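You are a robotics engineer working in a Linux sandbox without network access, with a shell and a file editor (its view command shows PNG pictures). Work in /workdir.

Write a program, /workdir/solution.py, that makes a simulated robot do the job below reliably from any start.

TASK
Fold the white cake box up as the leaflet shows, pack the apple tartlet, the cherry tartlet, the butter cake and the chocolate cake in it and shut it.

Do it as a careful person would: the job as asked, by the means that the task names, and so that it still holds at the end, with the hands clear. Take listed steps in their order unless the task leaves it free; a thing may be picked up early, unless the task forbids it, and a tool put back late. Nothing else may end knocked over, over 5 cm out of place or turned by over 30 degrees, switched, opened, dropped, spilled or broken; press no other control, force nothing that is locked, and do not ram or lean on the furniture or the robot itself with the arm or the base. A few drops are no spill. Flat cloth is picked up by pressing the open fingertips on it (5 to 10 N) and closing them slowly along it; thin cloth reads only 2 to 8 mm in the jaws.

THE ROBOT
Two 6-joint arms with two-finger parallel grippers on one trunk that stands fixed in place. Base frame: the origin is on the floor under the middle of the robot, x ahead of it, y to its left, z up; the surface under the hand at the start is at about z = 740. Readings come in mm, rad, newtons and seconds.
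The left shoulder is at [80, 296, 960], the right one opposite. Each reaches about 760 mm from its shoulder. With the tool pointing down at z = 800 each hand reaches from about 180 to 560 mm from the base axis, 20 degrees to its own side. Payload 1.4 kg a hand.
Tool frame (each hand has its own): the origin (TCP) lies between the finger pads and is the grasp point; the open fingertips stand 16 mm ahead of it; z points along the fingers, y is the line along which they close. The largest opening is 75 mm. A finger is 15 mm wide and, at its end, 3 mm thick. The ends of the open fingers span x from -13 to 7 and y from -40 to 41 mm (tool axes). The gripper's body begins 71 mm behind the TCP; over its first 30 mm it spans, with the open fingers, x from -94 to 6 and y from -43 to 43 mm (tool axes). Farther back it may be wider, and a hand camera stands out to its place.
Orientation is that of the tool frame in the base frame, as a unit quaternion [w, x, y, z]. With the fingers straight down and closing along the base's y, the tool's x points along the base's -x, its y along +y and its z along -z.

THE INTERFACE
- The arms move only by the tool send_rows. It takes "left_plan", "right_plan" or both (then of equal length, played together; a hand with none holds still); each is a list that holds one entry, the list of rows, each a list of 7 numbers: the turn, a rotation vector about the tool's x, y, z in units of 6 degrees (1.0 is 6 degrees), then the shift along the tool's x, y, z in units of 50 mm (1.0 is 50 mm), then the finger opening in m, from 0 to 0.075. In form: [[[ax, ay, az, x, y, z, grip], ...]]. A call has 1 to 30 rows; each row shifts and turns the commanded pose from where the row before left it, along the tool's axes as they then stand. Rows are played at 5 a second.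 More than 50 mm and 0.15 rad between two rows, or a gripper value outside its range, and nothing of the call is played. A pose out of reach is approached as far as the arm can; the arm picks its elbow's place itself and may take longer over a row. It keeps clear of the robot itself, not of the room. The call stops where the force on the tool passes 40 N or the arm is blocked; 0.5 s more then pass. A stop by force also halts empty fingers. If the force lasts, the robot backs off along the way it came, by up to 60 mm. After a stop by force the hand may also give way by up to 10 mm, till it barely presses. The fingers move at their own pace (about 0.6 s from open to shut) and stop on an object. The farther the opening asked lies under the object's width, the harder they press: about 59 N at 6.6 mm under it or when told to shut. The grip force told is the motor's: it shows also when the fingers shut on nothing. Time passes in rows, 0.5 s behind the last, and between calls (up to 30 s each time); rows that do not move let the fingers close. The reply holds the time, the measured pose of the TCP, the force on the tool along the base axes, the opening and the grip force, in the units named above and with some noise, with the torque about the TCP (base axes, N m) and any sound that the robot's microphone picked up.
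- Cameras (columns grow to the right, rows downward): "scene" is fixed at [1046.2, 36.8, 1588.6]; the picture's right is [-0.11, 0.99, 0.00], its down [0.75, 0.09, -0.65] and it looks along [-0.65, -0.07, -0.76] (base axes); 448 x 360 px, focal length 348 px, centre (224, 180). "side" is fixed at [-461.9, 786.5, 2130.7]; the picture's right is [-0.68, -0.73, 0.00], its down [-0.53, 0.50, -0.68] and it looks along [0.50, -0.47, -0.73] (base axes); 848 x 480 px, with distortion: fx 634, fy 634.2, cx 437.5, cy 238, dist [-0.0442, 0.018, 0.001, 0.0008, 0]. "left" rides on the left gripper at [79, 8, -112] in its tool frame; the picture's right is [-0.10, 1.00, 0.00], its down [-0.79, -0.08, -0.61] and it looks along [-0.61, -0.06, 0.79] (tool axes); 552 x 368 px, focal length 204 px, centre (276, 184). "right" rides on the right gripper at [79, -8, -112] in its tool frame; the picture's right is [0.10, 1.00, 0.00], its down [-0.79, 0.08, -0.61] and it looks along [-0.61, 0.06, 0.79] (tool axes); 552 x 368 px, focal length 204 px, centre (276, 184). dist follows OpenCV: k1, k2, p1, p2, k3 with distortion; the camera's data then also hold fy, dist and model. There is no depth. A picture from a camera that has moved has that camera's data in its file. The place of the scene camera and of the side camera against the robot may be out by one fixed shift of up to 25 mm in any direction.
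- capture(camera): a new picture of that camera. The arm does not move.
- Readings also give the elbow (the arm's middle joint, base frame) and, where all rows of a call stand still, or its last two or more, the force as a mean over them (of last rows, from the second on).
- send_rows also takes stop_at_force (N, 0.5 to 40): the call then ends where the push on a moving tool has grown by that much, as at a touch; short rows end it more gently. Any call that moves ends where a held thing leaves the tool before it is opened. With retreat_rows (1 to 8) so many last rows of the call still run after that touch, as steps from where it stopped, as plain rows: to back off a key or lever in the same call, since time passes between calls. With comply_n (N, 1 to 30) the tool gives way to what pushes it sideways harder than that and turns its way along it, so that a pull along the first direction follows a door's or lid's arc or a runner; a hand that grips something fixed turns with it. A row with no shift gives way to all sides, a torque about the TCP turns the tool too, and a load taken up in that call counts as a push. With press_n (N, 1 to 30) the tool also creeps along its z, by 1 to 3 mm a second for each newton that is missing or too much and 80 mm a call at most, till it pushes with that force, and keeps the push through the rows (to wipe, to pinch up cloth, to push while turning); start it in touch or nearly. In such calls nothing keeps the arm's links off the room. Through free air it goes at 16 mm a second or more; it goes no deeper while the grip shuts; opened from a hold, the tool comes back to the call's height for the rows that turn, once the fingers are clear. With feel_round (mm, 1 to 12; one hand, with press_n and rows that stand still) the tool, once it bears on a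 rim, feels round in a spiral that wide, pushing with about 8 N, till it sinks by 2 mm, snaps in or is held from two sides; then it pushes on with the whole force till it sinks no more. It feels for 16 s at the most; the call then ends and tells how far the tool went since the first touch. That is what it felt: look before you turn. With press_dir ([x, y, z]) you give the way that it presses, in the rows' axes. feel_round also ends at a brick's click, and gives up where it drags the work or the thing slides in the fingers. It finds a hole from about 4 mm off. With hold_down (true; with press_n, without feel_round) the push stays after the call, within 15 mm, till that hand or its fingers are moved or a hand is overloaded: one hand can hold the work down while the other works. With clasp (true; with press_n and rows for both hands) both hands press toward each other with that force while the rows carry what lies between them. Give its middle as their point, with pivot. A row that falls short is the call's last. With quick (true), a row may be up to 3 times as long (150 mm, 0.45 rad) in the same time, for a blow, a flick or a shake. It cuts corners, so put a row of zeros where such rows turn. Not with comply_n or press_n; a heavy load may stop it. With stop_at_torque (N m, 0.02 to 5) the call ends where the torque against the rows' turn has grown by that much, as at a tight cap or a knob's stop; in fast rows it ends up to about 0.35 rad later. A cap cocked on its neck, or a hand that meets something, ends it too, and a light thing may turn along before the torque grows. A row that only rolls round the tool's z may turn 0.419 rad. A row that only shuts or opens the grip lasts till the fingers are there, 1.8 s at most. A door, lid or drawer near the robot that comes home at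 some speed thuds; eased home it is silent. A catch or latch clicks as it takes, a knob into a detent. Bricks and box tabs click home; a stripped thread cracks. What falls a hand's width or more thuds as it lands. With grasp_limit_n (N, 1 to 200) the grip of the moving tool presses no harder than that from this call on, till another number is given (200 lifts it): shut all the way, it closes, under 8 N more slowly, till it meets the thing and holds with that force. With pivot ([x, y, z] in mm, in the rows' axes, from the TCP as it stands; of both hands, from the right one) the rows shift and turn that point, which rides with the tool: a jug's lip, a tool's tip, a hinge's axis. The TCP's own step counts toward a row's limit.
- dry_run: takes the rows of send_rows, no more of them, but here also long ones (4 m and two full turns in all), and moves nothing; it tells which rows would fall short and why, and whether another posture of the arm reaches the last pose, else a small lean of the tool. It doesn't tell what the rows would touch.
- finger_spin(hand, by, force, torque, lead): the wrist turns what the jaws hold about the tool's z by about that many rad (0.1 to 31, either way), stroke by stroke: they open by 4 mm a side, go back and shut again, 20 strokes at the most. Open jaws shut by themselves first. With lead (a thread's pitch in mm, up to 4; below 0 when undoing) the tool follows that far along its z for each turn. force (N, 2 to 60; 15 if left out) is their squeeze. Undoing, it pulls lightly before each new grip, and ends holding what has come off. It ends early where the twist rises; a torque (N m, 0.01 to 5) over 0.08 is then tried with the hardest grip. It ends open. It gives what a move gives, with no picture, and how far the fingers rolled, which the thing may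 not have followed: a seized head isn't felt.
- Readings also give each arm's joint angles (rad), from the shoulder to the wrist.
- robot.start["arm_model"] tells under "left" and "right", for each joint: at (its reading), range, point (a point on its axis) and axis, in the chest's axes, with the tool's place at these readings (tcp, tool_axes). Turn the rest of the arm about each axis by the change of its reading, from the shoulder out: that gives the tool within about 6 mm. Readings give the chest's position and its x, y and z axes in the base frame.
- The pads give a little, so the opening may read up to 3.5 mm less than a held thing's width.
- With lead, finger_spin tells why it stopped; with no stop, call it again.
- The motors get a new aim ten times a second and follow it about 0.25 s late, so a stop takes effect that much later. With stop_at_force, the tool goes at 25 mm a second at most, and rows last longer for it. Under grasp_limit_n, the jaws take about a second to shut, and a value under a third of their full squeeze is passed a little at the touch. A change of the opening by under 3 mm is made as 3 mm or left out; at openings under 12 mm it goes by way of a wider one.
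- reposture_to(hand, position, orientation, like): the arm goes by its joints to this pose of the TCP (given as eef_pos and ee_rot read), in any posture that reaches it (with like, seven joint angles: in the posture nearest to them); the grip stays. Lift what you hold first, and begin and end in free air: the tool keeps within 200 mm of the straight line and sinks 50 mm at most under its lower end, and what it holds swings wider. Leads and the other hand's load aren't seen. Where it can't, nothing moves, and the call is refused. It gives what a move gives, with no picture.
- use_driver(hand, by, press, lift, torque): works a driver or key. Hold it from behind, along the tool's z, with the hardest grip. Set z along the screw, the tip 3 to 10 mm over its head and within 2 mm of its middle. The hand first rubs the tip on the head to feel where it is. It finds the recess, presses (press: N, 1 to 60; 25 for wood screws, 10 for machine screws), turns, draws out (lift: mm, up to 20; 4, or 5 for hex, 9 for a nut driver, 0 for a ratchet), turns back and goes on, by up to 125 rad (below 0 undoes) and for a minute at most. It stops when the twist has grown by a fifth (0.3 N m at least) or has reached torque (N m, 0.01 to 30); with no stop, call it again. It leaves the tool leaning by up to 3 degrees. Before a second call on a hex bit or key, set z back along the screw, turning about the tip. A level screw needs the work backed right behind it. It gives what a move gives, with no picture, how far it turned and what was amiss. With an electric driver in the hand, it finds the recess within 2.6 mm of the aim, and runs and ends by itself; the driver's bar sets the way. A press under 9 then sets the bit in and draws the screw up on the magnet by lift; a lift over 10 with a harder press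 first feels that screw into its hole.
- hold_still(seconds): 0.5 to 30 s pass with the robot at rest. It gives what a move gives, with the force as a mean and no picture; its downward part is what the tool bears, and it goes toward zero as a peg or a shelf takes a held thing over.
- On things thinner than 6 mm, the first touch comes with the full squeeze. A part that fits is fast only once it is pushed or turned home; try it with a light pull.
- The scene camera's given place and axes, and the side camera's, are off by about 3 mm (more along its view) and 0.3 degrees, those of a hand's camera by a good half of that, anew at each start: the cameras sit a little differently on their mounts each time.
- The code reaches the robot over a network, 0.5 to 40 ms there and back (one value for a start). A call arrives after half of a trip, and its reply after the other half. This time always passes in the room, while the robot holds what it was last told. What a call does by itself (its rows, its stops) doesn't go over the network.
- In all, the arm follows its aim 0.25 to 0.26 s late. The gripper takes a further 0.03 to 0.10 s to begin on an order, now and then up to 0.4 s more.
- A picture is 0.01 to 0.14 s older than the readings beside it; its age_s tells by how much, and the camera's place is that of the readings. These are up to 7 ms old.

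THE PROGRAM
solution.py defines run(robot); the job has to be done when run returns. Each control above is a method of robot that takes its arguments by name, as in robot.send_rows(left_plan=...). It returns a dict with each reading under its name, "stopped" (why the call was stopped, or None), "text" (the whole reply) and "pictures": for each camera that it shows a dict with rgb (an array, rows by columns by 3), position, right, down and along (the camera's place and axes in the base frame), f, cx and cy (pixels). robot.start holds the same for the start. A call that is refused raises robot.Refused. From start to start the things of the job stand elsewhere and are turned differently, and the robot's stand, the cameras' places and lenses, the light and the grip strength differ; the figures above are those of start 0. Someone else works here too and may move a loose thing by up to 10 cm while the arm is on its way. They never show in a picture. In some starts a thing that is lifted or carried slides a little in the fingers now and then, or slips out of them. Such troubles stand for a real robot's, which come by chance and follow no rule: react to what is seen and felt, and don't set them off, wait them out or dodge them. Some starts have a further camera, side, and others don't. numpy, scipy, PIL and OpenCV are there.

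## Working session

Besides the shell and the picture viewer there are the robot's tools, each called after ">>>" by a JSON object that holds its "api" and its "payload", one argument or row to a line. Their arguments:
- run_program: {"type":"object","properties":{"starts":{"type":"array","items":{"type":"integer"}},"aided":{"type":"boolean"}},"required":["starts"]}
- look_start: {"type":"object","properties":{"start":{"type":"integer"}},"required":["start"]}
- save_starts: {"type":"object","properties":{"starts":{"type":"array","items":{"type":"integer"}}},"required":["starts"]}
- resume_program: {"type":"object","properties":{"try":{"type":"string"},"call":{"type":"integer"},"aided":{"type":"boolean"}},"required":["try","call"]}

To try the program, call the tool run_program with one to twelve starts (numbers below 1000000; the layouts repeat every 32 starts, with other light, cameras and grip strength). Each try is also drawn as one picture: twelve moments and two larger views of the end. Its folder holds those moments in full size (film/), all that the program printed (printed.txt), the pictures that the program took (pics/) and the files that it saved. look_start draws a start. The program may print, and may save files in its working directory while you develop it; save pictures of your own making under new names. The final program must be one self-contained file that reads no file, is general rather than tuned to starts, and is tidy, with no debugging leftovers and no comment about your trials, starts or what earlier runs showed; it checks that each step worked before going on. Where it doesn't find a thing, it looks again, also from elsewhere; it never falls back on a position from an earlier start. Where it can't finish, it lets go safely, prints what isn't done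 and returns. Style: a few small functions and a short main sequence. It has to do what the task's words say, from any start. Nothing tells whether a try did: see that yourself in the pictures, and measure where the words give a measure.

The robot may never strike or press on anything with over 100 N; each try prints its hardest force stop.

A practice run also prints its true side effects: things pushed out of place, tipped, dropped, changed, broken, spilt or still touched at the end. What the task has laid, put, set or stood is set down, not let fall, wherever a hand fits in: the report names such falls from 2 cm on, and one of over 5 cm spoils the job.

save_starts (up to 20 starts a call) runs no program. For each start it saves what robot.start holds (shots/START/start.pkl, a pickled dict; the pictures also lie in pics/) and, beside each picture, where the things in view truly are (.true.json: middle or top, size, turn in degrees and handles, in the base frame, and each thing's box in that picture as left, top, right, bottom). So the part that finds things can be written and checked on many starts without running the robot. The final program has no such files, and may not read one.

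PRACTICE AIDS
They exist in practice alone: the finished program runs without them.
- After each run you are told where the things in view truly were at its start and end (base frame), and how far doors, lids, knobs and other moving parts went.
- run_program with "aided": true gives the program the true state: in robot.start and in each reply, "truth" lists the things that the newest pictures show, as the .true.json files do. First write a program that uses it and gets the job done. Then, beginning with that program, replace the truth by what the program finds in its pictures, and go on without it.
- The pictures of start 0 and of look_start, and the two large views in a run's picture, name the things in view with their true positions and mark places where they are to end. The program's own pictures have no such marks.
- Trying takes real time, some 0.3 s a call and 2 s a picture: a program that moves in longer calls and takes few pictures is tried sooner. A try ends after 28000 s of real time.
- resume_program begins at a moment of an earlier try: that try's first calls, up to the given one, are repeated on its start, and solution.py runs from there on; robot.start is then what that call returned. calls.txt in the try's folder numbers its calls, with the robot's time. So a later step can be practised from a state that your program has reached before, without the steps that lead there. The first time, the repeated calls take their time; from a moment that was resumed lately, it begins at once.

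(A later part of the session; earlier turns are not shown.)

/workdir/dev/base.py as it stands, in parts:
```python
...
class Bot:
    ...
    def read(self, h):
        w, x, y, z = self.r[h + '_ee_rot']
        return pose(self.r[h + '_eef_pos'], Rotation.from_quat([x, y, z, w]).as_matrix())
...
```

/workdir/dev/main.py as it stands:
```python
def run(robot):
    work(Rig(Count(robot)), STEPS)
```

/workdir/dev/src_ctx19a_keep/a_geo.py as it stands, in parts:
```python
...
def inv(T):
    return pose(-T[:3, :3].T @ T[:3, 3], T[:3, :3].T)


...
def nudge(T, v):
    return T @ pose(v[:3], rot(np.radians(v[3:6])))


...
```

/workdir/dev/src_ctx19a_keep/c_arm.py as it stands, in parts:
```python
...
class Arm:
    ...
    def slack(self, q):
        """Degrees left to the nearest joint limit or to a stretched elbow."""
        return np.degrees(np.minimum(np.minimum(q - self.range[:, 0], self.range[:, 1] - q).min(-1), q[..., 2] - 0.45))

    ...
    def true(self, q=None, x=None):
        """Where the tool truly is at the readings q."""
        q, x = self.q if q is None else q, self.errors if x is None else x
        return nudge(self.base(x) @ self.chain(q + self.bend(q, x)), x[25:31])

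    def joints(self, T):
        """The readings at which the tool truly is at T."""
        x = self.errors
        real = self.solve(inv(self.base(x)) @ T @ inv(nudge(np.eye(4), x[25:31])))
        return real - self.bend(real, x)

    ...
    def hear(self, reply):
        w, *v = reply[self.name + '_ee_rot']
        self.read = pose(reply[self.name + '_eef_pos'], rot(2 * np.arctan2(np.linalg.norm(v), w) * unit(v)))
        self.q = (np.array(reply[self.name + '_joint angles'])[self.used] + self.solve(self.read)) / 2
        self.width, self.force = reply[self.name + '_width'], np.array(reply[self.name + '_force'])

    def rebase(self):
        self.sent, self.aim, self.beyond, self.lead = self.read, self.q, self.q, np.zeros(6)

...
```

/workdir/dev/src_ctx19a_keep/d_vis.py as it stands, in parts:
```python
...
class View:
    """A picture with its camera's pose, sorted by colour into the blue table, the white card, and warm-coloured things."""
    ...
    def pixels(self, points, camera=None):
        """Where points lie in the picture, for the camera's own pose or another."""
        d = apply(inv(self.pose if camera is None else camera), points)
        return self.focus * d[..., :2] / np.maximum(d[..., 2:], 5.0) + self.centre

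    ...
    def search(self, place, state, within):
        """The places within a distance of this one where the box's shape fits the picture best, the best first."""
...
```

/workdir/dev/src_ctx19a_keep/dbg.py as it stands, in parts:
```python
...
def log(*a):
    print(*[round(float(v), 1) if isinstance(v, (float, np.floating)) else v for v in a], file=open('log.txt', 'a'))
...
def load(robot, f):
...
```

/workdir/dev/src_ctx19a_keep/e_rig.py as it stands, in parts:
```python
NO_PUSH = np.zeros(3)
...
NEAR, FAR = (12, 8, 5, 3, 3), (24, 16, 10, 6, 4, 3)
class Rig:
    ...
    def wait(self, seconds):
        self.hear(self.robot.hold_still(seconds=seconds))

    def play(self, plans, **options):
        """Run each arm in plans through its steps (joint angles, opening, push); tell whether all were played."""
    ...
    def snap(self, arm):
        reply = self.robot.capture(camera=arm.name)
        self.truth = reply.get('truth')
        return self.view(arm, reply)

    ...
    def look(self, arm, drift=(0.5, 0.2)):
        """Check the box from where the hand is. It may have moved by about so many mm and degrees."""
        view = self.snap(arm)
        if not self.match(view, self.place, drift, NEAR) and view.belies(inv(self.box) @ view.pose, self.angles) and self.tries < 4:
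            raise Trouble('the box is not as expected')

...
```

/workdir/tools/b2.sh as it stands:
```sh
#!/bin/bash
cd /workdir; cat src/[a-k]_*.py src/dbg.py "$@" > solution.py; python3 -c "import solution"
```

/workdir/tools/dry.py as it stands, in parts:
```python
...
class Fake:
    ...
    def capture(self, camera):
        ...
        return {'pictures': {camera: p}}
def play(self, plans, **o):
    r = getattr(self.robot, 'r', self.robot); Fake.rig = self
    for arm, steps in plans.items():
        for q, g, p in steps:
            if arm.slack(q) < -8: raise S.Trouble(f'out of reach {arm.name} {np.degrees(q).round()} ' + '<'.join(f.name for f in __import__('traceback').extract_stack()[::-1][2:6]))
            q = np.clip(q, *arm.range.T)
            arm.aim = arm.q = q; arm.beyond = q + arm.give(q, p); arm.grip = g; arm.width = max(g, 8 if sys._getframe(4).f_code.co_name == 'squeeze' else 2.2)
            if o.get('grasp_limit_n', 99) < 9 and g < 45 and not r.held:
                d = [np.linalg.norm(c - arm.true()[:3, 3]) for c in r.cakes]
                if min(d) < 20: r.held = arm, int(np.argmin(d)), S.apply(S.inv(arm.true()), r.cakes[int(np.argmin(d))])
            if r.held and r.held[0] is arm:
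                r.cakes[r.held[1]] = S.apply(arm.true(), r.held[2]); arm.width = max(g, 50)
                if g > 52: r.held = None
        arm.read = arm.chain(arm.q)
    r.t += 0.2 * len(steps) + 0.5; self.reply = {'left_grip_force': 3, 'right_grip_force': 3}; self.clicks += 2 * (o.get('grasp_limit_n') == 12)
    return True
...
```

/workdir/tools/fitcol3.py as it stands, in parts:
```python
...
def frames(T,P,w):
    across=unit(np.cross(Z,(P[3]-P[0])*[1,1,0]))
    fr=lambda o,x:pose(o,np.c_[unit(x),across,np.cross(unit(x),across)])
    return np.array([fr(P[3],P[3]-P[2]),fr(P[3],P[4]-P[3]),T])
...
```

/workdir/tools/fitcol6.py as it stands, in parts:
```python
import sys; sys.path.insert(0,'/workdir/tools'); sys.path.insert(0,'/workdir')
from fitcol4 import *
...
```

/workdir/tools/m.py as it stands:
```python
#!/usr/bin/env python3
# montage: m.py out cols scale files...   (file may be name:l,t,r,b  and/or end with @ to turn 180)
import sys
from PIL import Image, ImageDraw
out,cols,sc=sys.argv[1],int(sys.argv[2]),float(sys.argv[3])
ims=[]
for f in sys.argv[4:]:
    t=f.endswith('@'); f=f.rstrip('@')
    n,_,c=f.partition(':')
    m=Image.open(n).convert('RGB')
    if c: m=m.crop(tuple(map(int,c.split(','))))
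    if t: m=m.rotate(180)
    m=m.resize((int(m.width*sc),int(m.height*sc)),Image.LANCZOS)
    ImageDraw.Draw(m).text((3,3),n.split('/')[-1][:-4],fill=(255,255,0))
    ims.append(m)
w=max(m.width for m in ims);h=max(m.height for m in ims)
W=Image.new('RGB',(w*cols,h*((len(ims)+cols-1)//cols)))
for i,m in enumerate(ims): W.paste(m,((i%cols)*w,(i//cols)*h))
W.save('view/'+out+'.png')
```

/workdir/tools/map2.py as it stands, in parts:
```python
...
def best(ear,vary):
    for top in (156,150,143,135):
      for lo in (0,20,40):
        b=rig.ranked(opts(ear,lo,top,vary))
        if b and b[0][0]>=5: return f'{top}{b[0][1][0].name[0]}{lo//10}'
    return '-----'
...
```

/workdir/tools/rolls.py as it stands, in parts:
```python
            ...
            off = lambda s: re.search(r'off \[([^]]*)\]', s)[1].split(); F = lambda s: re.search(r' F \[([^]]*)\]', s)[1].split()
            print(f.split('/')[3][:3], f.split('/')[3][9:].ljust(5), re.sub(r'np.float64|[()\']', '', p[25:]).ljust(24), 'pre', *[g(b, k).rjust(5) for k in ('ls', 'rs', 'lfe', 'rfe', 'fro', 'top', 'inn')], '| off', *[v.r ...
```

```bash
cd /workdir; cat > dev/e80.py <<'E'
def run(robot):
    rig = load(robot, '079_start2251/392'); rig.robot.calls = 394
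    rig.hear(robot.start); arm = rig.arms[0]; arm.rebase(); arm.grip = 0
    def report(tag):
        v = rig.snap(arm); best = None
        for dq in np.radians(np.arange(-4, 14.1, 2)):
            C = inv(rig.box) @ nudge(arm.true(arm.q + np.array([0, -0.45, 1, -0.35, 0, 0]) * dq) @ v.mount, arm.errors[19:25])
            fit = v.fit(C, np.diag([25, 25, 25, 2, 2, 2.]), rig.angles, {'right wing': 1}, NEAR)
            if fit and (best is None or v.stats[0] > best[0]): best = v.stats[0], nudge(C, fit[0])
        if best:
            T = rig.box @ best[1] @ inv(nudge(v.mount, arm.errors[19:25]))
            log(tag, 'q', np.degrees(arm.q), 'aim-q', np.degrees(arm.aim - arm.q), 'seen-read', np.degrees(arm.joints(T) - arm.q), 'tcp', T[:3, 3], 'F', arm.force)
        else:
            log(tag, 'q', np.degrees(arm.q), 'none', arm.force)
    def rows(d, n=2):
        v = arm.read[:3, :3].T @ np.array(d, float) / 50 / n
        r = robot.send_rows(right_plan=[[[0, 0, 0, *map(float, v), 0]] * n]); rig.hear(r); rig.reply = r
        if r['stopped']: log('STOP', r['stopped'][:70])
    report('start')
    for k in range(3):
        rig.wait(1); report('still')
    for k in range(6):
        rows([-8, -2, 0]); report('in')
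    for k in range(6):
        rows([8, 2, 0]); report('out')
    for cam in ('scene', 'side'): robot.capture(camera=cam)
E
tools/b2.sh dev/e80.py
```

```text
(no output)
```

>>> {"api": "resume_program", "payload": {
  "try": "079_start2251",
  "call": 394,
  "aided": true
}}

```text
start 2251: the program ran to its end; ended at 895 s after 33 calls; force stops 0; side effects: none; picture: runs/081_start2251/film.png
truly, at the start (base frame, mm): white cake box middle [449.0, 70.0, 741.0], turned -97.0 degrees; apple tartlet middle [460.0, 279.0, 757.0], turned -61.0 degrees; white cake box inside top [451.0, 69.0, 743.0], turned -97.0 degrees; cherry tartlet middle [536.0, 320.0, 757.0], turned -21.0 degrees; butter cake middle [456.0, -280.0, 757.0], turned 106.0 degrees; chocolate cake middle [418.0, -203.0, 757.0], turned 146.0 degrees; white cake box right front ear middle [337.0, -28.0, 741.0], turned to -0.0 degrees (shut 90.0, open 0.0); white cake box inner wall middle [299.0, 87.0, 741.0], turned to 0.0 degrees (shut 90.0, open 0.0); white cake box right side middle [436.0, -40.0, 741.0], turned to 0.0 degrees (shut 90.0, open 0.0); white cake box wall top middle [325.0, 84.0, 741.0], turned to -0.0 degrees (shut 90.0, open 0.0); white cake box front wall middle [352.0, 81.0, 741.0], turned to -0.0 degrees (shut 90.0, open 0.0); cake board middle [437.0, -242.0, 744.0], turned 26.0 degrees; tartlet board middle [498.0, 300.0, 744.0], turned -61.0 degrees; white cake box right back ear middle [533.0, -51.0, 741.0], turned to 0.0 degrees (shut 90.0, open 0.0); white cake box left front ear middle [362.0, 190.0, 741.0], turned to -0.0 degrees (shut 90.0, open 0.0); white cake box back wall middle [546.0, 58.0, 741.0], turned to -0.0 degrees (shut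 90.0, open 0.0)
truly, at the end (base frame, mm): white cake box middle [364.0, 0.0, 742.0], turned -89.0 degrees; apple tartlet middle [460.0, 279.0, 757.0], turned -61.0 degrees; white cake box inside top [366.0, 0.0, 743.0], turned -89.0 degrees; cherry tartlet middle [536.0, 320.0, 757.0], turned -21.0 degrees; butter cake middle [456.0, -280.0, 757.0], turned 106.0 degrees; chocolate cake middle [418.0, -203.0, 757.0], turned 146.0 degrees; white cake box right lid wing middle [559.0, -97.0, 742.0], turned to 0.4 degrees (shut 90.0, open 0.0); white cake box right back ear middle [435.0, -59.0, 765.0], turned to 91.5 degrees (shut 90.0, open 0.0); white cake box lid middle [554.0, 3.0, 741.0], turned to 0.0 degrees (shut 90.0, open 0.0); white cake box back wall middle [462.0, 2.0, 741.0], turned to -0.0 degrees (shut 90.0, open 0.0); white cake box right side middle [366.0, -86.0, 765.0], turned to 90.8 degrees (shut 90.0, open 0.0); cake board middle [437.0, -242.0, 744.0], turned 26.0 degrees; white cake box lid flap middle [642.0, 5.0, 742.0], turned to 0.1 degrees (shut 90.0, open 0.0); white cake box left back ear middle [433.0, 61.0, 765.0], turned to 91.8 degrees (shut 90.0, open 0.0); white cake box left lid wing middle [556.0, 103.0, 742.0], turned to 1.3 degrees (shut 90.0, open 0.0); white cake box wall top middle [293.0, -1.0, 789.0], turned to 90.2 degrees (shut 90.0, open 0.0)
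truly, parts that move: white cake box right front ear turns from 90 (shut) to 0 (open) degrees: -0 at the start, -0 to -0 on the way, -0 at the end; white cake box inner wall turns from 90 (shut) to 0 (open) degrees: 0 at the start, 0 to 88.9 on the way, 88.9 at the end; white cake box right side turns from 90 (shut) to 0 (open) degrees: 0 at the start, 0 to 90.8 on the way, 90.8 at the end; white cake box wall top turns from 90 (shut) to 0 (open) degrees: -0 at the start, -0 to 90.2 on the way, 90.2 at the end; white cake box front wall turns from 90 (shut) to 0 (open) degrees: -0 at the start, -0 to -0 on the way, -0 at the end; white cake box right back ear turns from 90 (shut) to 0 (open) degrees: 0 at the start, 0 to 91.5 on the way, 91.5 at the end; white cake box left front ear turns from 90 (shut) to 0 (open) degrees: -0 at the start, -0 to -0 on the way, -0 at the end; white cake box back wall turns from 90 (shut) to 0 (open) degrees: -0 at the start, -0 to -0 on the way, -0 at the end
```

```bash
cd /workdir; cat runs/081_start2251/log.txt
```

```text
start q [17.3 73.  29.5 68.6 69.4 -3. ] aim-q [0. 0. 0. 0. 0. 0.] seen-read [-0.2 -5.4 15.8 -4.3  0.2  0.6] tcp [ 488.8 -118.   783.2] F [-4.9 -1.1 -0.3]
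still q [17.3 73.1 33.  68.8 69.4 -3. ] aim-q [-0.  -0.1 -3.6 -0.1 -0.   0. ] seen-read [-0.2 -6.4 12.8 -5.3  0.2  0.5] tcp [ 492.3 -117.1  787.4] F [-12.6  -5.   -0.7]
still q [17.3 73.1 33.1 68.7 69.4 -3. ] aim-q [-0.  -0.1 -3.6 -0.1 -0.   0. ] seen-read [-0.2 -6.4 12.7 -5.3  0.2  0.5] tcp [ 492.3 -117.   787.2] F [-13.4  -3.4  -1.5]
still q [17.3 73.2 33.  68.8 69.4 -3. ] aim-q [-0.  -0.1 -3.6 -0.1 -0.   0. ] seen-read [-0.2 -6.4 12.7 -5.3  0.2  0.5] tcp [ 492.2 -116.8  787. ] F [-12.4  -4.   -1.2]
in q [17.4 70.4 37.7 66.2 69.4 -2.9] aim-q [-0.1  2.6 -8.3  2.5 -0.  -0.1] seen-read [-0.3 -4.3  4.6 -3.5 -0.   0.4] tcp [ 509.3 -111.6  804.9] F [ 5.3  1.5 -0.6]
in q [17.4 66.1 45.2 61.9 69.4 -2.9] aim-q [ -0.1   7.  -15.8   6.8  -0.   -0. ] seen-read [-0.4 -1.3 -1.9 -0.8 -0.2  0.3] tcp [ 514.1 -110.4  811.5] F [ 4.6  1.8 -0.4]
in q [17.4 62.8 52.1 58.8 69.4 -2.9] aim-q [ -0.1  10.2 -22.6   9.9  -0.   -0.1] seen-read [-0.1 -1.3  2.1  0.1  0.4  1. ] tcp [ 484.5 -118.   794.4] F [ 3.4  0.7 -1. ]
in q [17.5 60.4 57.  56.5 69.4 -2.8] aim-q [ -0.2  12.6 -27.5  12.2   0.   -0.1] seen-read [-0.1 -0.7  0.8  1.   0.3  0.8] tcp [ 477.4 -119.6  793.4] F [2.6 0.1 0. ]
in q [17.6 57.7 62.2 53.8 69.4 -2.7] aim-q [ -0.3  15.3 -32.7  14.8   0.   -0.3] seen-read [-0.2 -0.9  1.1  0.8  0.5  0.9] tcp [ 468.8 -121.9  794. ] F [ 4.   1.3 -1.2]
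in q [17.7 55.7 66.2 51.8 69.4 -2.5] aim-q [ -0.4  17.3 -36.7  16.9   0.   -0.4] seen-read [-0.2 -0.7  0.9  0.7  0.3  0.8] tcp [ 462.2 -122.6  792.9] F [ 4.1  1.2 -0.6]
out q [17.6 55.6 63.  52.9 69.4 -2.6] aim-q [ -0.3  17.4 -33.5  15.7  -0.   -0.4] seen-read [-0.  -1.3  1.5 -0.1  0.6  1.1] tcp [ 474.1 -118.9  808.1] F [-2.7 -1.2 -0.3]
out q [17.7 58.1 58.6 55.1 69.4 -2.6] aim-q [ -0.4  14.9 -29.1  13.5   0.   -0.4] seen-read [-0.2 -0.9  1.   0.3  0.4  0.9] tcp [ 481.2 -116.8  806. ] F [-3.2 -0.3  0.6]
out q [17.6 60.9 53.4 57.6 69.4 -2.6] aim-q [ -0.3  12.1 -24.   11.1   0.   -0.4] seen-read [-0.2 -0.2 -0.2  1.   0.2  0.6] tcp [ 490.4 -114.5  804.5] F [-2.7 -0.4  0.7]
out q [17.6 63.8 47.8 60.2 69.4 -2.6] aim-q [ -0.3   9.2 -18.4   8.5   0.   -0.4] seen-read [-0.2 -0.4  0.3  0.9  0.1  0.5] tcp [ 497.  -112.2  803.6] F [-4.7 -0.9 -0.3]
out q [17.6 67.8 41.  63.7 69.4 -2.6] aim-q [ -0.3   5.2 -11.5   4.9  -0.   -0.4] seen-read [-0.2 -1.3  2.9  0.1  0.2  0.5] tcp [ 497.8 -112.2  796.8] F [-4.9 -1.6  0.9]
out q [17.5 71.3 32.2 67.9 69.4 -2.7] aim-q [-0.2  1.7 -2.7  0.8 -0.  -0.3] seen-read [-0.  -4.2 11.7 -3.   0.4  0.7] tcp [ 492.9 -113.8  792. ] F [-5.5 -1.5 -0.4]
```

```bash
cd /workdir; tools/b2.sh dev/main.py; cat > /tmp/t.py <<'E'
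import sys, pickle, json, glob; sys.path.insert(0,'/workdir')
import numpy as np, cv2, solution as S
from PIL import Image
fs=sorted(glob.glob('runs/081_start2251/pics/*_right.png'))
prev=None
for f in fs:
    p=json.load(open(f[:-4]+'.json')); p['rgb']=np.array(Image.open(f).convert('RGB')); v=S.View(p); g=cv2.cvtColor(p['rgb'],cv2.COLOR_RGB2GRAY)
    warm=v.warm.copy(); warm[:, :420]=0; warm[230:]=0; warm[:110]=0; warm[:,505:]=0
    ys,xs=np.nonzero(v.warm[:90,:330])
    card=v.evidence>0; card[:,300:]=0; yy,xx=np.nonzero(card[:240]); 
    print(f[-13:-10], 'board corner', (xs.max(), ys.max()) if len(xs) else None, 'wing left', xx.min(), yy[xx==xx.min()].mean().round(), 'pred wing', v.pixels(np.array([[600,-122,742.]])).round(1), 'pred board', v.pixels(np.array([[475,-175,748.]])).round(1), p['position'], p['along'])
E
python3 /tmp/t.py; P=runs/081_start2251/pics; ls $P | grep "scene.png\|side.png"; python3 tools/m.py a 2 1.6 $(ls $P/*scene.png | tail -1):0,40,448,360 $(ls $P/*side.png | tail -1):350,0,798,320
```

```text
448 board corner (np.int64(259), np.int64(35)) wing left 221 228.0 pred wing [[199.3 171.7]] pred board [[151.  -29.2]] [462.5, -169.9, 894.9] [0.5621, 0.5561, -0.6122]
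450 board corner (np.int64(258), np.int64(20)) wing left 220 217.0 pred wing [[201.8 196.6]] pred board [[157.4  20. ]] [454.4, -172.3, 886.3] [0.5269, 0.5457, -0.6516]
452 board corner (np.int64(258), np.int64(20)) wing left 219 218.0 pred wing [[201.7 196.7]] pred board [[157.1  20.2]] [454.3, -172.2, 886.3] [0.5267, 0.5458, -0.6517]
454 board corner (np.int64(258), np.int64(20)) wing left 219 218.0 pred wing [[201.7 196.8]] pred board [[157.1  20.3]] [454.3, -172.2, 886.2] [0.5265, 0.5459, -0.6518]
456 board corner None wing left 217 188.0 pred wing [[200.9 197. ]] pred board [[156.6  25.5]] [451.1, -172.5, 887.4] [0.53, 0.5471, -0.6479]
458 board corner None wing left 216 175.0 pred wing [[200.4 192.5]] pred board [[158.   28.5]] [445.9, -174.3, 891.1] [0.5457, 0.5518, -0.6307]
460 board corner (np.int64(253), np.int64(30)) wing left 218 215.0 pred wing [[201.3 202.5]] pred board [[162.1  56.1]] [435.6, -177.3, 890.0] [0.5393, 0.5497, -0.6379]
462 board corner (np.int64(251), np.int64(47)) wing left 217 221.0 pred wing [[200.8 208.6]] pred board [[162.9  72.6]] [427.8, -178.8, 889.2] [0.5373, 0.5496, -0.6397]
464 board corner (np.int64(249), np.int64(67)) wing left 217 225.0 pred wing [[200.5 213.5]] pred board [[164.   88.4]] [418.8, -180.7, 889.3] [0.5383, 0.5498, -0.6386]
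466 board corner (np.int64(246), np.int64(82)) wing left 216 230.0 pred wing [[200.3 217.8]] pred board [[164.9 100.6]] [411.4, -182.2, 889.0] [0.539, 0.5497, -0.6382]
468 board corner (np.int64(245), np.int64(41)) wing left 214 208.0 pred wing [[198.2 197.1]] pred board [[161.2  67.4]] [420.6, -179.7, 899.2] [0.5617, 0.557, -0.6117]
470 board corner (np.int64(246), np.int64(30)) wing left 214 206.0 pred wing [[197.9 195.1]] pred board [[159.  57.]] [427.5, -177.5, 898.3] [0.5573, 0.5558, -0.6169]
472 board corner (np.int64(248), np.int64(14)) wing left 214 202.0 pred wing [[197.4 190.3]] pred board [[155.7  39.8]] [435.8, -174.9, 897.4] [0.5575, 0.556, -0.6165]
474 board corner None wing left 214 198.0 pred wing [[197.5 185.4]] pred board [[153.5  22. ]] [443.8, -172.9, 896.8] [0.5579, 0.5555, -0.6166]
476 board corner (np.int64(250), np.int64(1)) wing left 215 204.0 pred wing [[196.8 185. ]] pred board [[149.5   9.4]] [450.6, -170.2, 894.2] [0.5502, 0.5538, -0.625]
478 board corner (np.int64(251), np.int64(14)) wing left 216 212.0 pred wing [[196.5 168.9]] pred board [[147. -26.]] [459.6, -168.6, 900.8] [0.5642, 0.5571, -0.6093]
479_scene.png
480_side.png
```

View /workdir/view/a.png

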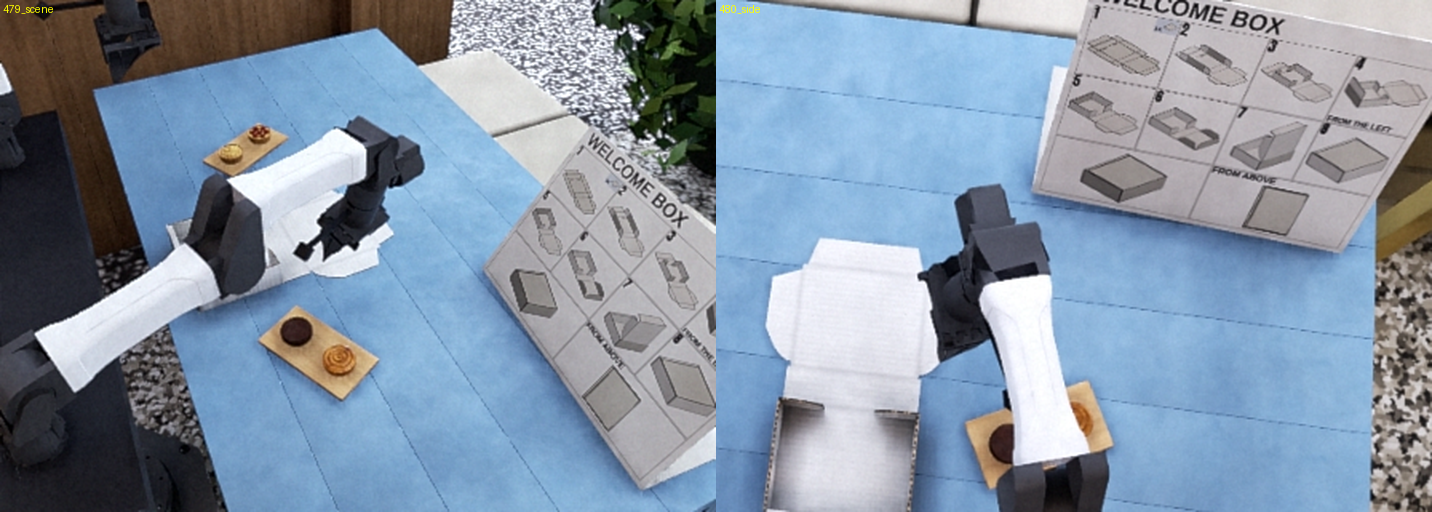

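```bash
cd /workdir; python3 - <<'E'
s=open('dev/e80.py').read()
a=s.index("    report('start')")
s=s[:a]+'''    q0 = np.radians([17.3, 72.9, 32.5, 68.4, 69.4, -3]); qin = q0 + np.radians([0, -14, 28, -14, 0, 0])
    def to(q, n=6):
        rig.play({arm: [(x, 0, NO_PUSH) for x in np.linspace(arm.aim, q, n + 1)[1:]] + [(q, 0, NO_PUSH)] * 3})
    for k in range(3): rows([-8, -2, 0])
    arm.rebase(); to(qin); report('in')
    for dq in ([8, 0, 0, 0, 0, 0], [-8, 0, 0, 0, 0, 0], [0, 0, 0, 0, 0, 0], [0, -6, 0, 6, 0, 0], [0, -6, 0, -10, 0, 0], [0, -3, 0, 0, 25, 0]):
        d = np.radians(dq); to(qin + d); report('in ' + str(dq)); to(q0 + d); report('   out'); to(qin + d)
'''
open('dev/e81.py','w').write(s)
E
tools/b2.sh dev/e81.py; grep -h "look.* \[.*\]" runs/073_start1816/log.txt runs/073_start1602/log.txt runs/079_start2251/log.txt -B4 | awk '{print}' | python3 -c "
import sys,re,numpy as np
L=sys.stdin.read().split('\n')
for i,l in enumerate(L):
    m=re.search(r'look(\d+) \d+ \d+ \d+ \[(.*?)\]',l)
    if m and int(m[1])>30 and np.linalg.norm(np.array(m[2].split(),float)[3:])>2.5: print(*[x[:130] for x in L[i-3:i+1]],sep='\n'); print()
"
```

```text
 111 bent 7.0 off [3.5 8.2 4.6] [ 1.6 -1.2  0.5] F [-2.9  2.   8.6] w 44.9 0.0 oF [-0.8  0.2 19.9] | [412. 117. 741. -97.   0.] lb
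 116 set off [1.6 2.8 1.6] [ 0.1 -1.2  0.5] F [-0.7  1.  -1.4] w 45.1 0.1 oF [ 0.1  0.9 -0.9] | [411. 117. 742. -97.   0.] ls=80.2
  inspect right 24.7
  look119 118 130 169 [ 3.6  1.   2.7 -0.2  5.2 -2. ] ls:15~1/80 lfe:2~1/-1 lbe:8~2/-1 

 433 bent 3.8 off [7.7 3.2 3.1] [ 0.8 -1.4 -0. ] F [-1.   0.8  3.1] w 45.1 0.0 oF [-0.5  1.7 19.6] | [341. -16. 742. -81.   0.] lb
 438 set off [ 1.7 -0.7 -5.7] [-0.6 -0.1  0. ] F [-0.   0.3 -1.5] w 45.2 0.1 oF [ 0.2  0.1 -1. ] | [341. -16. 742. -81.   0.] lbe=
  inspect left 26.2
  look442 115 130 176 [-6.2 -1.5 -2.1  0.1  2.  -1.5] lw:107~1/92 

 114 bent 5.5 off [ 24.4 -23.1 -17.2] [-5.4 -4.9 -2. ] F [ 8.5 -6.8 13.4] w 45.2 1.8 oF [ 0.2  0.3 23.5] | [402.  59. 741. -77.   
 119 set off [ 0.6  0.4 -1.2] [ 0.4 -0.5 -0.4] F [-0.6 -0.6  0.3] w 45.0 0.0 oF [-0.6 -1.5 -0.9] | [401.  59. 742. -78.   0.] ls=9
  inspect left 26.8
  look122 120 124 150 [ 7.   8.4  9.8  0.1  3.5 -3.3] rs:59~4/38 rfe:7~2/-0 rbe:2~7/0 

 297 tipped off [2.4 5.  4.2] [ 0.4 -0.8  0.8] F [-1.5  3.6 -1.6] w 8.6 55.3 oF [-0.1 -1.1 20. ] | [346. -22. 797. -11.  46.] fro=
 304 down off [-1.7  1.6 -1.6] [0.3 0.3 0.2] F [-1.8 -0.5  0.6] w 33.5 0.1 oF [-0.7  0.8 -1.3] | [338.  -2. 742. -14.   0.] fro=21
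  inspect left 55.9
  look308 41 47 78 [ 9.6  1.9  6.6  0.2  3.4 -1.4] ls:89~2/79 fro:23~1/22 

 550 bent 5.3 off [ 1.5  3.1 -0.4] [ 0.7 -0.3 -0.1] F [-1.   1.   4.9] w 44.7 0.0 oF [-0.3 -2.6 22.8] | [362.   1. 742. -82.   0.]
 555 set off [-2.8 -1.9 -2.9] [-0.4  0.1 -0.1] F [ 0.7  0.3 -0.8] w 44.7 0.1 oF [ 0.3 -0.9 -0.8] | [362.   1. 742. -82.   0.] lbe=
  inspect left 29.7
  look559 134 162 176 [-5.8 -0.3 -1.7  0.1  2.2 -1.5] lbe:92~2/103 lw:105~1/93 

 98 set off [ 1.7  1.  -2.6] [ 0.2 -0.5  0.3] F [-0.1  0.3 -0.2] w 45.0 0.0 oF [-0.1 -1.5 -0.2] | [ 440.   74.  742. -100.    0.] 
  inspect left 28.6
RESYNC right [ 0.9 -0.2 -0.   0.1  0.4  0.5]
  look102 162 175 257 [-3.3  5.1  5.  -0.1  1.8 -2.7] rs:55~3/38 rfe:8~4/-0 rbe:-2~3/1 

 147 bent 6.7 off [0.4 4.6 1.4] [ 0.8 -0.2  0.1] F [-2.9  4.2 12.1] w 44.9 0.1 oF [-0.4  1.  18.5] | [ 442.   64.  741. -105.    0
 152 set off [ 2.   0.4 -6.6] [-0.8 -0.6 -0.2] F [ 1.1 -1.  -1.1] w 45.0 0.0 oF [ 1.9 -1.4 -0.7] | [ 442.   64.  742. -105.    0.]
  inspect right 23.8
  look156 133 150 174 [ 0.5  0.8  2.6 -0.3  5.  -2.2] rs:90~1/83 ls:16~1/82 lfe:2~1/-1 lbe:5~2/-1 

 544 set off [-1.7 -1.7 -5. ] [-0.6  0.3 -0.1] F [ 0.8 -0.9 -1.4] w 44.7 0.0 oF [-0.1  0.  -0.4] | [336. -18. 742. -83.   0.] lbe=
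  inspect left 26.3
RESYNC left [ 0.2 -0.4  1.6 -0.5 -0.2 -0. ]
  look549 151 181 273 [-10.1   6.1   4.5   0.1   2.   -2.8] top:83~7/90 inn:90~8/89 lw:86~1/0 
```

>>> {"api": "resume_program", "payload": {
  "try": "079_start2251",
  "call": 394,
  "aided": true
}}

```text
start 2251: the program ran to its end; ended at 925 s after 35 calls; force stops 0; side effects: none; picture: runs/082_start2251/film.png
truly, at the start (base frame, mm): white cake box middle [449.0, 70.0, 741.0], turned -97.0 degrees; apple tartlet middle [460.0, 279.0, 757.0], turned -61.0 degrees; white cake box inside top [451.0, 69.0, 743.0], turned -97.0 degrees; cherry tartlet middle [536.0, 320.0, 757.0], turned -21.0 degrees; butter cake middle [456.0, -280.0, 757.0], turned 106.0 degrees; chocolate cake middle [418.0, -203.0, 757.0], turned 146.0 degrees; white cake box right front ear middle [337.0, -28.0, 741.0], turned to -0.0 degrees (shut 90.0, open 0.0); white cake box inner wall middle [299.0, 87.0, 741.0], turned to 0.0 degrees (shut 90.0, open 0.0); white cake box right side middle [436.0, -40.0, 741.0], turned to 0.0 degrees (shut 90.0, open 0.0); white cake box wall top middle [325.0, 84.0, 741.0], turned to -0.0 degrees (shut 90.0, open 0.0); white cake box front wall middle [352.0, 81.0, 741.0], turned to -0.0 degrees (shut 90.0, open 0.0); cake board middle [437.0, -242.0, 744.0], turned 26.0 degrees; tartlet board middle [498.0, 300.0, 744.0], turned -61.0 degrees; white cake box right back ear middle [533.0, -51.0, 741.0], turned to 0.0 degrees (shut 90.0, open 0.0); white cake box left front ear middle [362.0, 190.0, 741.0], turned to -0.0 degrees (shut 90.0, open 0.0); white cake box back wall middle [546.0, 58.0, 741.0], turned to -0.0 degrees (shut 90.0, open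 0.0)
truly, at the end (base frame, mm): white cake box middle [364.0, 0.0, 742.0], turned -89.0 degrees; apple tartlet middle [460.0, 279.0, 757.0], turned -61.0 degrees; white cake box inside top [366.0, 0.0, 743.0], turned -89.0 degrees; cherry tartlet middle [536.0, 320.0, 757.0], turned -21.0 degrees; butter cake middle [456.0, -280.0, 757.0], turned 106.0 degrees; chocolate cake middle [418.0, -203.0, 757.0], turned 146.0 degrees; white cake box right lid wing middle [559.0, -97.0, 742.0], turned to 0.4 degrees (shut 90.0, open 0.0); cake board middle [437.0, -242.0, 744.0], turned 26.0 degrees; white cake box right back ear middle [435.0, -59.0, 765.0], turned to 91.5 degrees (shut 90.0, open 0.0); white cake box right side middle [366.0, -86.0, 765.0], turned to 90.8 degrees (shut 90.0, open 0.0); white cake box lid middle [554.0, 3.0, 741.0], turned to 0.0 degrees (shut 90.0, open 0.0); white cake box back wall middle [462.0, 2.0, 741.0], turned to -0.0 degrees (shut 90.0, open 0.0); white cake box lid flap middle [642.0, 5.0, 742.0], turned to 0.1 degrees (shut 90.0, open 0.0); white cake box left back ear middle [433.0, 61.0, 765.0], turned to 91.8 degrees (shut 90.0, open 0.0); white cake box left lid wing middle [556.0, 103.0, 742.0], turned to 1.3 degrees (shut 90.0, open 0.0); white cake box wall top middle [293.0, -1.0, 789.0], turned to 90.2 degrees (shut 90.0, open 0.0)
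truly, parts that move: white cake box right front ear turns from 90 (shut) to 0 (open) degrees: -0 at the start, -0 to -0 on the way, -0 at the end; white cake box inner wall turns from 90 (shut) to 0 (open) degrees: 0 at the start, 0 to 88.9 on the way, 88.9 at the end; white cake box right side turns from 90 (shut) to 0 (open) degrees: 0 at the start, 0 to 90.8 on the way, 90.8 at the end; white cake box wall top turns from 90 (shut) to 0 (open) degrees: -0 at the start, -0 to 90.2 on the way, 90.2 at the end; white cake box front wall turns from 90 (shut) to 0 (open) degrees: -0 at the start, -0 to 89.4 on the way, 89.4 at the end; white cake box right back ear turns from 90 (shut) to 0 (open) degrees: 0 at the start, 0 to 91.5 on the way, 91.5 at the end; white cake box left front ear turns from 90 (shut) to 0 (open) degrees: -0 at the start, -0 to -0 on the way, -0 at the end; white cake box back wall turns from 90 (shut) to 0 (open) degrees: -0 at the start, -0 to -0 on the way, -0 at the end
```

```bash
cd /workdir; cat runs/082_start2251/log.txt
```

```text
in q [17.4 57.6 62.8 53.1 69.3 -2.9] aim-q [-0.1  1.3 -2.3  1.3  0.1 -0.1] seen-read [-0.1 -0.7  0.9  0.8  0.3  0.8] tcp [ 469.5 -121.9  792.2] F [2.7 1.5 0.1]
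in [8, 0, 0, 0, 0, 0] q [25.6 57.6 62.6 53.2 69.2 -2.6] aim-q [-0.3  1.3 -2.1  1.2  0.2 -0.4] seen-read [-0.  -0.1 -0.3  1.5  0.3  0.5] tcp [442.1 -64.7 792.5] F [-0.1  0.5 -0.5]
   out q [25.6 69.8 37.3 66.2 69.2 -2.7] aim-q [-0.3  3.1 -4.8  2.2  0.2 -0.3] seen-read [-0.  -1.9  4.1 -0.2  0.2  0.3] tcp [466.3 -53.4 795.5] F [-5.2 -2.  -0.2]
in [-8, 0, 0, 0, 0, 0] q [ 9.6 57.2 62.1 53.5 69.3 -3. ] aim-q [-0.3  1.7 -1.6  0.9  0.1 -0. ] seen-read [-0.1 -1.9  3.  -0.9  0.2  1.2] tcp [ 490.9 -177.3  798.4] F [-0.5 -0.5 -0.1]
   out q [ 9.5 69.6 38.6 65.4 69.2 -2.9] aim-q [-0.2  3.3 -6.1  3.   0.2 -0.1] seen-read [-0.  -3.1  6.1 -2.3 -0.   0.6] tcp [ 519.  -172.5  793.9] F [-4.1 -0.5 -0.2]
in [0, 0, 0, 0, 0, 0] q [17.6 57.8 62.3 53.4 68.8 -2.5] aim-q [-0.3  1.1 -1.8  1.   0.6 -0.5] seen-read [-0.2 -0.9  1.1  0.7  0.4  0.9] tcp [ 469.4 -119.9  793.5] F [ 1.9  1.1 -0.1]
   out q [17.6 69.9 36.8 66.6 68.8 -2.6] aim-q [-0.3  3.  -4.3  1.8  0.6 -0.4] seen-read [-0.2 -2.4  6.3 -0.9  0.2  0.6] tcp [ 491.9 -112.5  793.5] F [-4.2 -2.5 -0.3]
in [0, -6, 0, 6, 0, 0] q [17.6 51.7 62.6 59.4 68.8 -2.7] aim-q [-0.3  1.2 -2.1  1.   0.6 -0.3] seen-read [-0.3 -0.2  0.8 -0.1 -0.2  0.9] tcp [ 461.7 -121.1  837.9] F [ 2.2  0.1 -0.2]
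   out q [17.5 63.6 37.7 72.1 68.8 -2.7] aim-q [-0.2  3.3 -5.2  2.3  0.6 -0.3] seen-read [-0.1 -1.8  3.8 -0.4  0.2  0.5] tcp [ 487.8 -113.5  848. ] F [-3.6 -0.6 -1.1]
in [0, -6, 0, -10, 0, 0] q [17.4 51.7 62.  43.9 69.  -2.8] aim-q [-0.1  1.2 -1.5  0.5  0.4 -0.2] seen-read [-0.1  0.   0.1  0.1  0.1  0.5] tcp [ 524.3 -103.   838.7] F [1.9 0.2 0.4]
   out q [17.5 64.5 36.2 56.7 69.  -2.8] aim-q [-0.2  2.4 -3.7  1.7  0.4 -0.2] seen-read [-0.1 -2.1  5.8 -1.6  0.3  0.6] tcp [545.9 -96.2 837.5] F [-4.3 -1.5 -0.5]
in [0, -3, 0, 0, 25, 0] q [17.7 54.2 63.1 53.1 93.7 -2.8] aim-q [-0.4  1.7 -2.6  1.3  0.7 -0.2] seen-read [ 0.  -1.8  2.3 -0.5  0.6  1.3] tcp [ 495.  -183.7  811.5] F [ 0.3  0.2 -0.2]
   out q [17.5 67.3 36.9 67.1 94.  -2.9] aim-q [-0.2  2.6 -4.4  1.3  0.4 -0.1] seen-read [ 0.1 -2.3  5.7 -0.8  0.3  0.7] tcp [ 518.3 -178.2  808.5] F [-1.9 -0.9  0.6]
```

```bash
cd /workdir; sed -n 80,140p tools/dry.py
```

```text
        class V: cakes = staticmethod(lambda p: [(1, -k, c + 9 * S.Z) for k, c in enumerate(r.cakes) if np.linalg.norm(c - p) < 100])
        rig.last = V
        return V
    S.Rig.snap = snap
S.peek = S.cheat = S.save = S.record = S.note_views = S.note_cake = S.true_cakes = lambda *a, **k: None
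def one(n):
    out = []
    S.log = lambda *a: out.append(' '.join(str(round(float(v))) if isinstance(v, (float, np.floating)) else str(v) for v in a) + f' @{time.time() - t:.0f}') if str(a[0]).startswith(('plan', 'TROUBLE')) else None
    def withdraw(rig): raise S.Trouble(out[-1][8:] + ' after ' + ' '.join(([o for o in out if o.startswith('plan')] or ['-'])[-1].split('(')[0].split()[1:]) + f' at {rig.place.round()}')
    S.withdraw = withdraw
    r = Fake(n); t = time.time(); os.chdir('/tmp'); text = io.StringIO()
    try:
        with contextlib.redirect_stdout(text): S.run(r)
        end = text.getvalue().strip().replace('\n', ' / ') or 'ok'
    except S.Trouble as e: end = 'TROUBLE ' + str(e)
    return f'{n}: {end} sim {r.t:.0f}s cpu {time.time() - t:.0f}s moves {sum(o.startswith("plan move [") for o in out)}' + (''.join('\n    ' + o for o in out) if V else '')
if __name__ == '__main__':
    ns = [int(a) for a in sys.argv[1:] if a[0] != '-'] or range(32)
    if '-p' in sys.argv:
        import cProfile, pstats, signal
        def stop(*a): raise S.Trouble('time')
        signal.signal(signal.SIGALRM, stop); signal.alarm(150)
        cProfile.run('print(one(ns[0]))', '/tmp/prof'); pstats.Stats('/tmp/prof').sort_stats('cumtime').print_stats(38); sys.exit()
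    with Pool(2) as p:
        for line in p.imap(one, ns): print(line, flush=True)
```

```bash
cd /workdir; python3 - <<'E'
s=open('tools/dry.py').read()
s=s.replace("            q = np.clip(q, *arm.range.T)\n","            q = np.clip(q, *arm.range.T); key = Fake.step + ':' + next((f.f_code.co_name for f in frames() if f.f_code.co_name in ('face', 'inspect', 'shift')), ''); Fake.elbow[key] = min(Fake.elbow.get(key, 99), np.degrees(q[2]))\n")
s=s.replace("def play(self, plans, **o):","def frames():\n    f = sys._getframe()\n    while f:\n        yield f; f = f.f_back\ndef play(self, plans, **o):")
s=s.replace("    S.log = lambda *a: out.append(","    Fake.elbow, Fake.step = {}, ''\n    S.log = lambda *a: setattr(Fake, 'step', a[1][:5] + a[2].split()[-1][:1]) if a[0] == 'STEP' else out.append(")
s=s.replace("""for o in out)}' + (""","""for o in out)} ' + ' '.join(f'{k}{v:.0f}' for k, v in Fake.elbow.items() if v < 40) + (""")
open('tools/dry.py','w').write(s)
E
tools/b2.sh dev/main.py; python3 tools/dry.py 0 1 2 3 4 5 7 11 13 21 26 29 2>&1 | tail -20
```

```text
0: ok sim 1298s cpu 19s moves 8 prys:38 prys:inspect40 bends:inspect40
1: ok sim 1214s cpu 18s moves 7 pryw:34 pryw:inspect35 bendw:36
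2: ok sim 1221s cpu 18s moves 7 prys:36 prys:inspect34 bends:36 bends:inspect34 pryw:37 bendw:37 bendw:inspect37 bendw:shift40
3: ok sim 1228s cpu 20s moves 8 tucke:40 pryw:34 pryw:inspect35 bendw:31 packc:38
4: ok sim 1312s cpu 22s moves 11 bends:35 bends:inspect36 tucke:35 pryw:34 pryw:inspect35 bendw:37
5: ok sim 1239s cpu 20s moves 8 tucke:39 tip_ff:40 pryw:34 pryw:inspect35 bendw:38 packc:35
7: ok sim 1265s cpu 19s moves 8 prys:34 prys:inspect34 bends:shift36 tucke:38 closet:35 pryw:34 pryw:inspect35 bendw:37 packc:face40
11: ok sim 1238s cpu 16s moves 6 bends:37 bends:inspect37 pryw:34 pryw:inspect36 bendw:37 packc:face40 packc:35
13: ok sim 1218s cpu 17s moves 6 prys:36 prys:inspect34 bends:36 bends:inspect34 pryw:34 pryw:inspect35 bendw:37
21: ok sim 1219s cpu 16s moves 6 bends:28 bends:inspect30 pryw:34 pryw:inspect35 bendw:37 packc:33
26: ok sim 1189s cpu 15s moves 6 prys:35 prys:inspect37 pryw:32 pryw:inspect34 bendw:38
29: ok sim 1264s cpu 23s moves 8 prys:35 closet:34 pryw:34 pryw:inspect35 bendw:37 packc:31
```

```bash
cd /workdir; python3 - <<'E'
import sys; sys.path.insert(0,'/workdir/tools'); from ed import *
sub('c_arm','''        """Degrees left to the nearest joint limit or to a stretched elbow."""
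        return np.degrees(np.minimum(np.minimum(q - self.range[:, 0], self.range[:, 1] - q).min(-1), q[..., 2] - 0.45))''',
'''        """Degrees left to the nearest joint limit. A stretched elbow counts as one, since the readings of pose and force go astray there."""
        return np.degrees(np.minimum(np.minimum(q - self.range[:, 0], self.range[:, 1] - q).min(-1), 0.6 * (q[..., 2] - 0.6)))''')
E
tools/b2.sh dev/main.py; python3 tools/dry.py 2>&1 | tail -40
```

```text
0: ok sim 1294s cpu 19s moves 8 packc:39
1: ok sim 1200s cpu 18s moves 7 pryw:34 pryw:inspect37
2: ok sim 1200s cpu 17s moves 7 pryw:37 bendw:39
3: ok sim 1207s cpu 20s moves 8 
4: ok sim 1289s cpu 20s moves 11 
5: ok sim 1216s cpu 19s moves 8 
6: ok sim 1182s cpu 17s moves 6 
7: ok sim 1225s cpu 19s moves 8 closet:35
8: ok sim 1201s cpu 18s moves 8 
9: ok sim 1214s cpu 20s moves 8 
10: ok sim 1220s cpu 19s moves 7 
11: ok sim 1195s cpu 15s moves 6 bends:37 bends:inspect39
12: ok sim 1201s cpu 20s moves 8 
13: ok sim 1202s cpu 16s moves 6 
14: ok sim 1228s cpu 13s moves 6 tucke:39
15: ok sim 1311s cpu 17s moves 8 
16: ok sim 1220s cpu 20s moves 8 
17: ok sim 1195s cpu 21s moves 8 
18: ok sim 1225s cpu 14s moves 6 
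19: ok sim 1192s cpu 17s moves 6 
20: ok sim 1163s cpu 16s moves 6 
21: ok sim 1191s cpu 15s moves 6 
22: ok sim 1260s cpu 21s moves 12 
23: ok sim 1210s cpu 15s moves 6 
24: ok sim 1223s cpu 17s moves 7 tucke:37
25: ok sim 1256s cpu 16s moves 7 
26: ok sim 1164s cpu 14s moves 6 
27: ok sim 1219s cpu 19s moves 8 
28: ok sim 1180s cpu 16s moves 6 tucke:38
29: ok sim 1223s cpu 24s moves 8 closet:37
30: ok sim 1201s cpu 17s moves 7 
31: ok sim 1299s cpu 35s moves 10 
```

```bash
cd /workdir; python3 tools/dry.py -v 1 5 11 21 2>&1 | grep -v "plan pack [lr]" | sed 's/np.float64//g; s/plan //; s/ @.*//' | awk '/^[0-9]/{printf "\n%s\n",$0; next}{gsub(/^ +/,""); printf "%s; ",$0}' | sed "s/'//g; s/right/R/g; s/left/L/g; s/ the / /g"
```

```text
1: ok sim 1200s cpu 19s moves 7 pryw:34 pryw:inspect37
pry up R side (L, 0.0) (R, (0.0)); pry up L side (R, 5.8) (L, (0.0)); bend R side (R, 9.5) (L, (6.6)); bend L side (L, 1.0) (R, (1.0)); fold R front ear (R, 6.2) (L, (1.0)); move [429. -17. -68.] [ 380.   25. -100.]; fold R back ear (R, 1.2) (L, (6.0)); fold L front ear (L, 8.8) (R, (1.0)); move [ 380.   25. -100.] [380.   0. -80.]; fold L back ear (L, 1.2) (R, (3.6)); move [380.   0. -80.] [420.   0. -50.]; tip box onto front (L, 0.0) (R, (2.3)); roll front wall over (R, 0.0) (L, (10.2)); press tabs home (R, 0.0); move [420.   0. -50.] [340.   0. -90.]; pry up R wing (L, 4.8) (R, (0.0)); pry up L wing (R, 7.5) (L, (4.9)); bend R wing (R, 7.5) (L, (5.0)); move [340.  -0. -90.] [340.   0. -80.]; bend L wing (L, 2.0) (R, (4.0)); move [340.   0. -80.] [400.   0. -40.]; fold flap (L, 0.0) (R, 0.0); pack cakes; move [400.   0. -40.] [460.   0.   0.]; shut lid (L, 0.0) (R, 0.0); 
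5: ok sim 1216s cpu 19s moves 8 
pry up R side (L, 0.0) (R, (0.0)); pry up L side (R, 0.0) (L, (0.0)); bend R side (R, 0.0) (L, (4.8)); bend L side (L, 1.0) (R, (3.6)); fold R front ear (R, 3.8) (L, (1.0)); fold R back ear (R, 1.2) (L, (1.8)); fold L front ear (L, 6.2) (R, (2.3)); move [ 402.   20. -111.] [400.   0. -80.]; fold L back ear (L, 3.8) (R, (1.0)); move [400.   0. -80.] [480.   0. -70.]; tip box onto front (R, 0.0) (L, (4.6)); move [480.   0. -70.] [ 420.   50. -120.]; move [ 420.   50. -120.] [ 400.   50. -140.]; roll front wall over (L, 3.8) (R, (6.0)); press tabs home (L, 0.0); move [ 400.   50. -140.] [340.   0. -90.]; pry up R wing (L, 4.8) (R, (1.0)); pry up L wing (R, 4.8) (L, (1.0)); bend R wing (R, 4.8) (L, (5.0)); move [340.   0. -90.] [340.   0. -80.]; bend L wing (L, 2.0) (R, (4.0)); move [340.   0. -80.] [420. -25. -50.]; fold flap (L, 0.0) (R, 0.0); pack cakes; move [420. -25. -50.] [460.   0.   0.]; shut lid (L, 0.0) (R, 0.0); 
11: ok sim 1195s cpu 15s moves 6 bends:37 bends:inspect39
pry up R side (L, 6.8) (R, (0.0)); pry up L side (R, 3.8) (L, (0.0)); bend R side (R, 7.5) (L, (6.9)); bend L side (L, 3.0) (R, (2.5)); fold R front ear (R, 3.8) (L, (1.8)); fold R back ear (R, 3.8) (L, (0.0)); fold L front ear (L, 6.2) (R, (1.8)); move [449.  70. -97.] [400.   0. -80.]; fold L back ear (L, 3.8) (R, (1.8)); move [400.   0. -80.] [420.   0. -50.]; tip box onto front (L, 0.0) (R, (2.3)); roll front wall over (R, 0.0) (L, (9.5)); press tabs home (R, 0.0); move [420.   0. -50.] [340.   0. -90.]; pry up R wing (L, 4.8) (R, (1.0)); pry up L wing (R, 4.8) (L, (1.0)); bend R wing (R, 4.8) (L, (5.0)); move [340.  -0. -90.] [340.   0. -80.]; bend L wing (L, 2.0) (R, (4.0)); move [340.   0. -80.] [400. -25. -40.]; fold flap (L, 0.0) (R, 0.0); pack cakes; move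 [400. -25. -40.] [460.   0.   0.]; shut lid (L, 0.0) (R, 5.0); 
21: ok sim 1191s cpu 15s moves 6 
pry up R side (R, 10.5) (L, (1.0)); pry up L side (L, 6.8) (R, (6.2)); move [520. 147.  79.] [440.  50.  79.]; bend R side (L, 2.0) (R, (1.6)); bend L side (R, 2.0) (L, (1.0)); move [440.  50.  79.] [340.   0. -10.]; fold R front ear (R, 3.8) (L, (0.0)); fold R back ear (L, 1.2) (R, (2.6)); fold L front ear (R, 6.2) (L, (1.0)); fold L back ear (L, 1.2) (R, (0.0)); tip box onto front (L, 0.0) (R, (4.6)); roll front wall over (R, 0.0) (L, (3.9)); press tabs home (R, 0.0); move [340.  -0. -10.] [340.   0. -90.]; pry up R wing (L, 4.8) (R, (1.0)); pry up L wing (R, 4.8) (L, (1.0)); bend R wing (R, 4.8) (L, (5.0)); move [340.  -0. -90.] [340.   0. -80.]; bend L wing (L, 2.0) (R, (4.0)); move [340.   0. -80.] [400.   0. -40.]; fold flap (L, 0.0) (R, 0.0); pack cakes; move [400.   0. -40.] [460.   0.   0.]; shut lid (L, 0.0) (R, 0.0); 
```

```bash
cd /workdir; grep -h "plan pry up the .* wing\|plan bend the .* wing" runs/07[39]_*/log.txt | sed 's/np.float64//g' | sort | uniq -c | sort -rn | head -30
```

```text
     16 plan pry up the right wing ('left', 4.8) ('right', (0.0))
      8 plan pry up the left wing ('right', 4.8) ('left', (0.0))
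      7 plan pry up the right wing ('left', 4.8) ('right', (1.0))
      7 plan pry up the left wing ('right', 4.8) ('left', (1.0))
      3 plan pry up the right wing ('left', 4.8) ('right', (6.1))
      2 plan bend the right wing ('right', 8.5) ('left', (6.2))
      2 plan bend the left wing ('left', 2.0) ('right', (4.8))
      2 plan bend the left wing ('left', 2.0) ('right', (4.0))
      2 plan bend the left wing ('left', 2.0) ('right', (1.0))
      1 plan pry up the right wing ('left', 5.8) ('right', (3.8))
      1 plan pry up the right wing ('left', 4.8) ('right', (6.0))
      1 plan pry up the right wing ('left', 4.8) ('right', (2.4))
      1 plan pry up the right wing ('left', 3.8) ('right', (6.9))
      1 plan pry up the right wing ('left', 3.8) ('right', (5.9))
      1 plan pry up the left wing ('right', 9.5) ('left', (8.0))
      1 plan pry up the left wing ('right', 8.5) ('left', (0.0))
      1 plan pry up the left wing ('right', 4.8) ('left', (4.5))
      1 plan pry up the left wing ('right', 3.8) ('left', (4.6))
      1 plan pry up the left wing ('right', 3.8) ('left', (4.0))
      1 plan pry up the left wing ('right', 3.8) ('left', (3.7))
      1 plan pry up the left wing ('right', 3.8) ('left', (3.3))
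      1 plan bend the right wing ('right', 9.5) ('left', (3.7))
      1 plan bend the right wing ('right', 8.5) ('left', (7.4))
      1 plan bend the right wing ('right', 8.5) ('left', (7.1))
      1 plan bend the right wing ('right', 8.5) ('left', (6.9))
      1 plan bend the right wing ('right', 8.5) ('left', (5.9))
      1 plan bend the right wing ('right', 8.5) ('left', (5.6))
      1 plan bend the right wing ('right', 8.5) ('left', (5.2))
      1 plan bend the right wing ('right', 8.5) ('left', (5.0))
      1 plan bend the right wing ('right', 4.8) ('left', (6.8))
```

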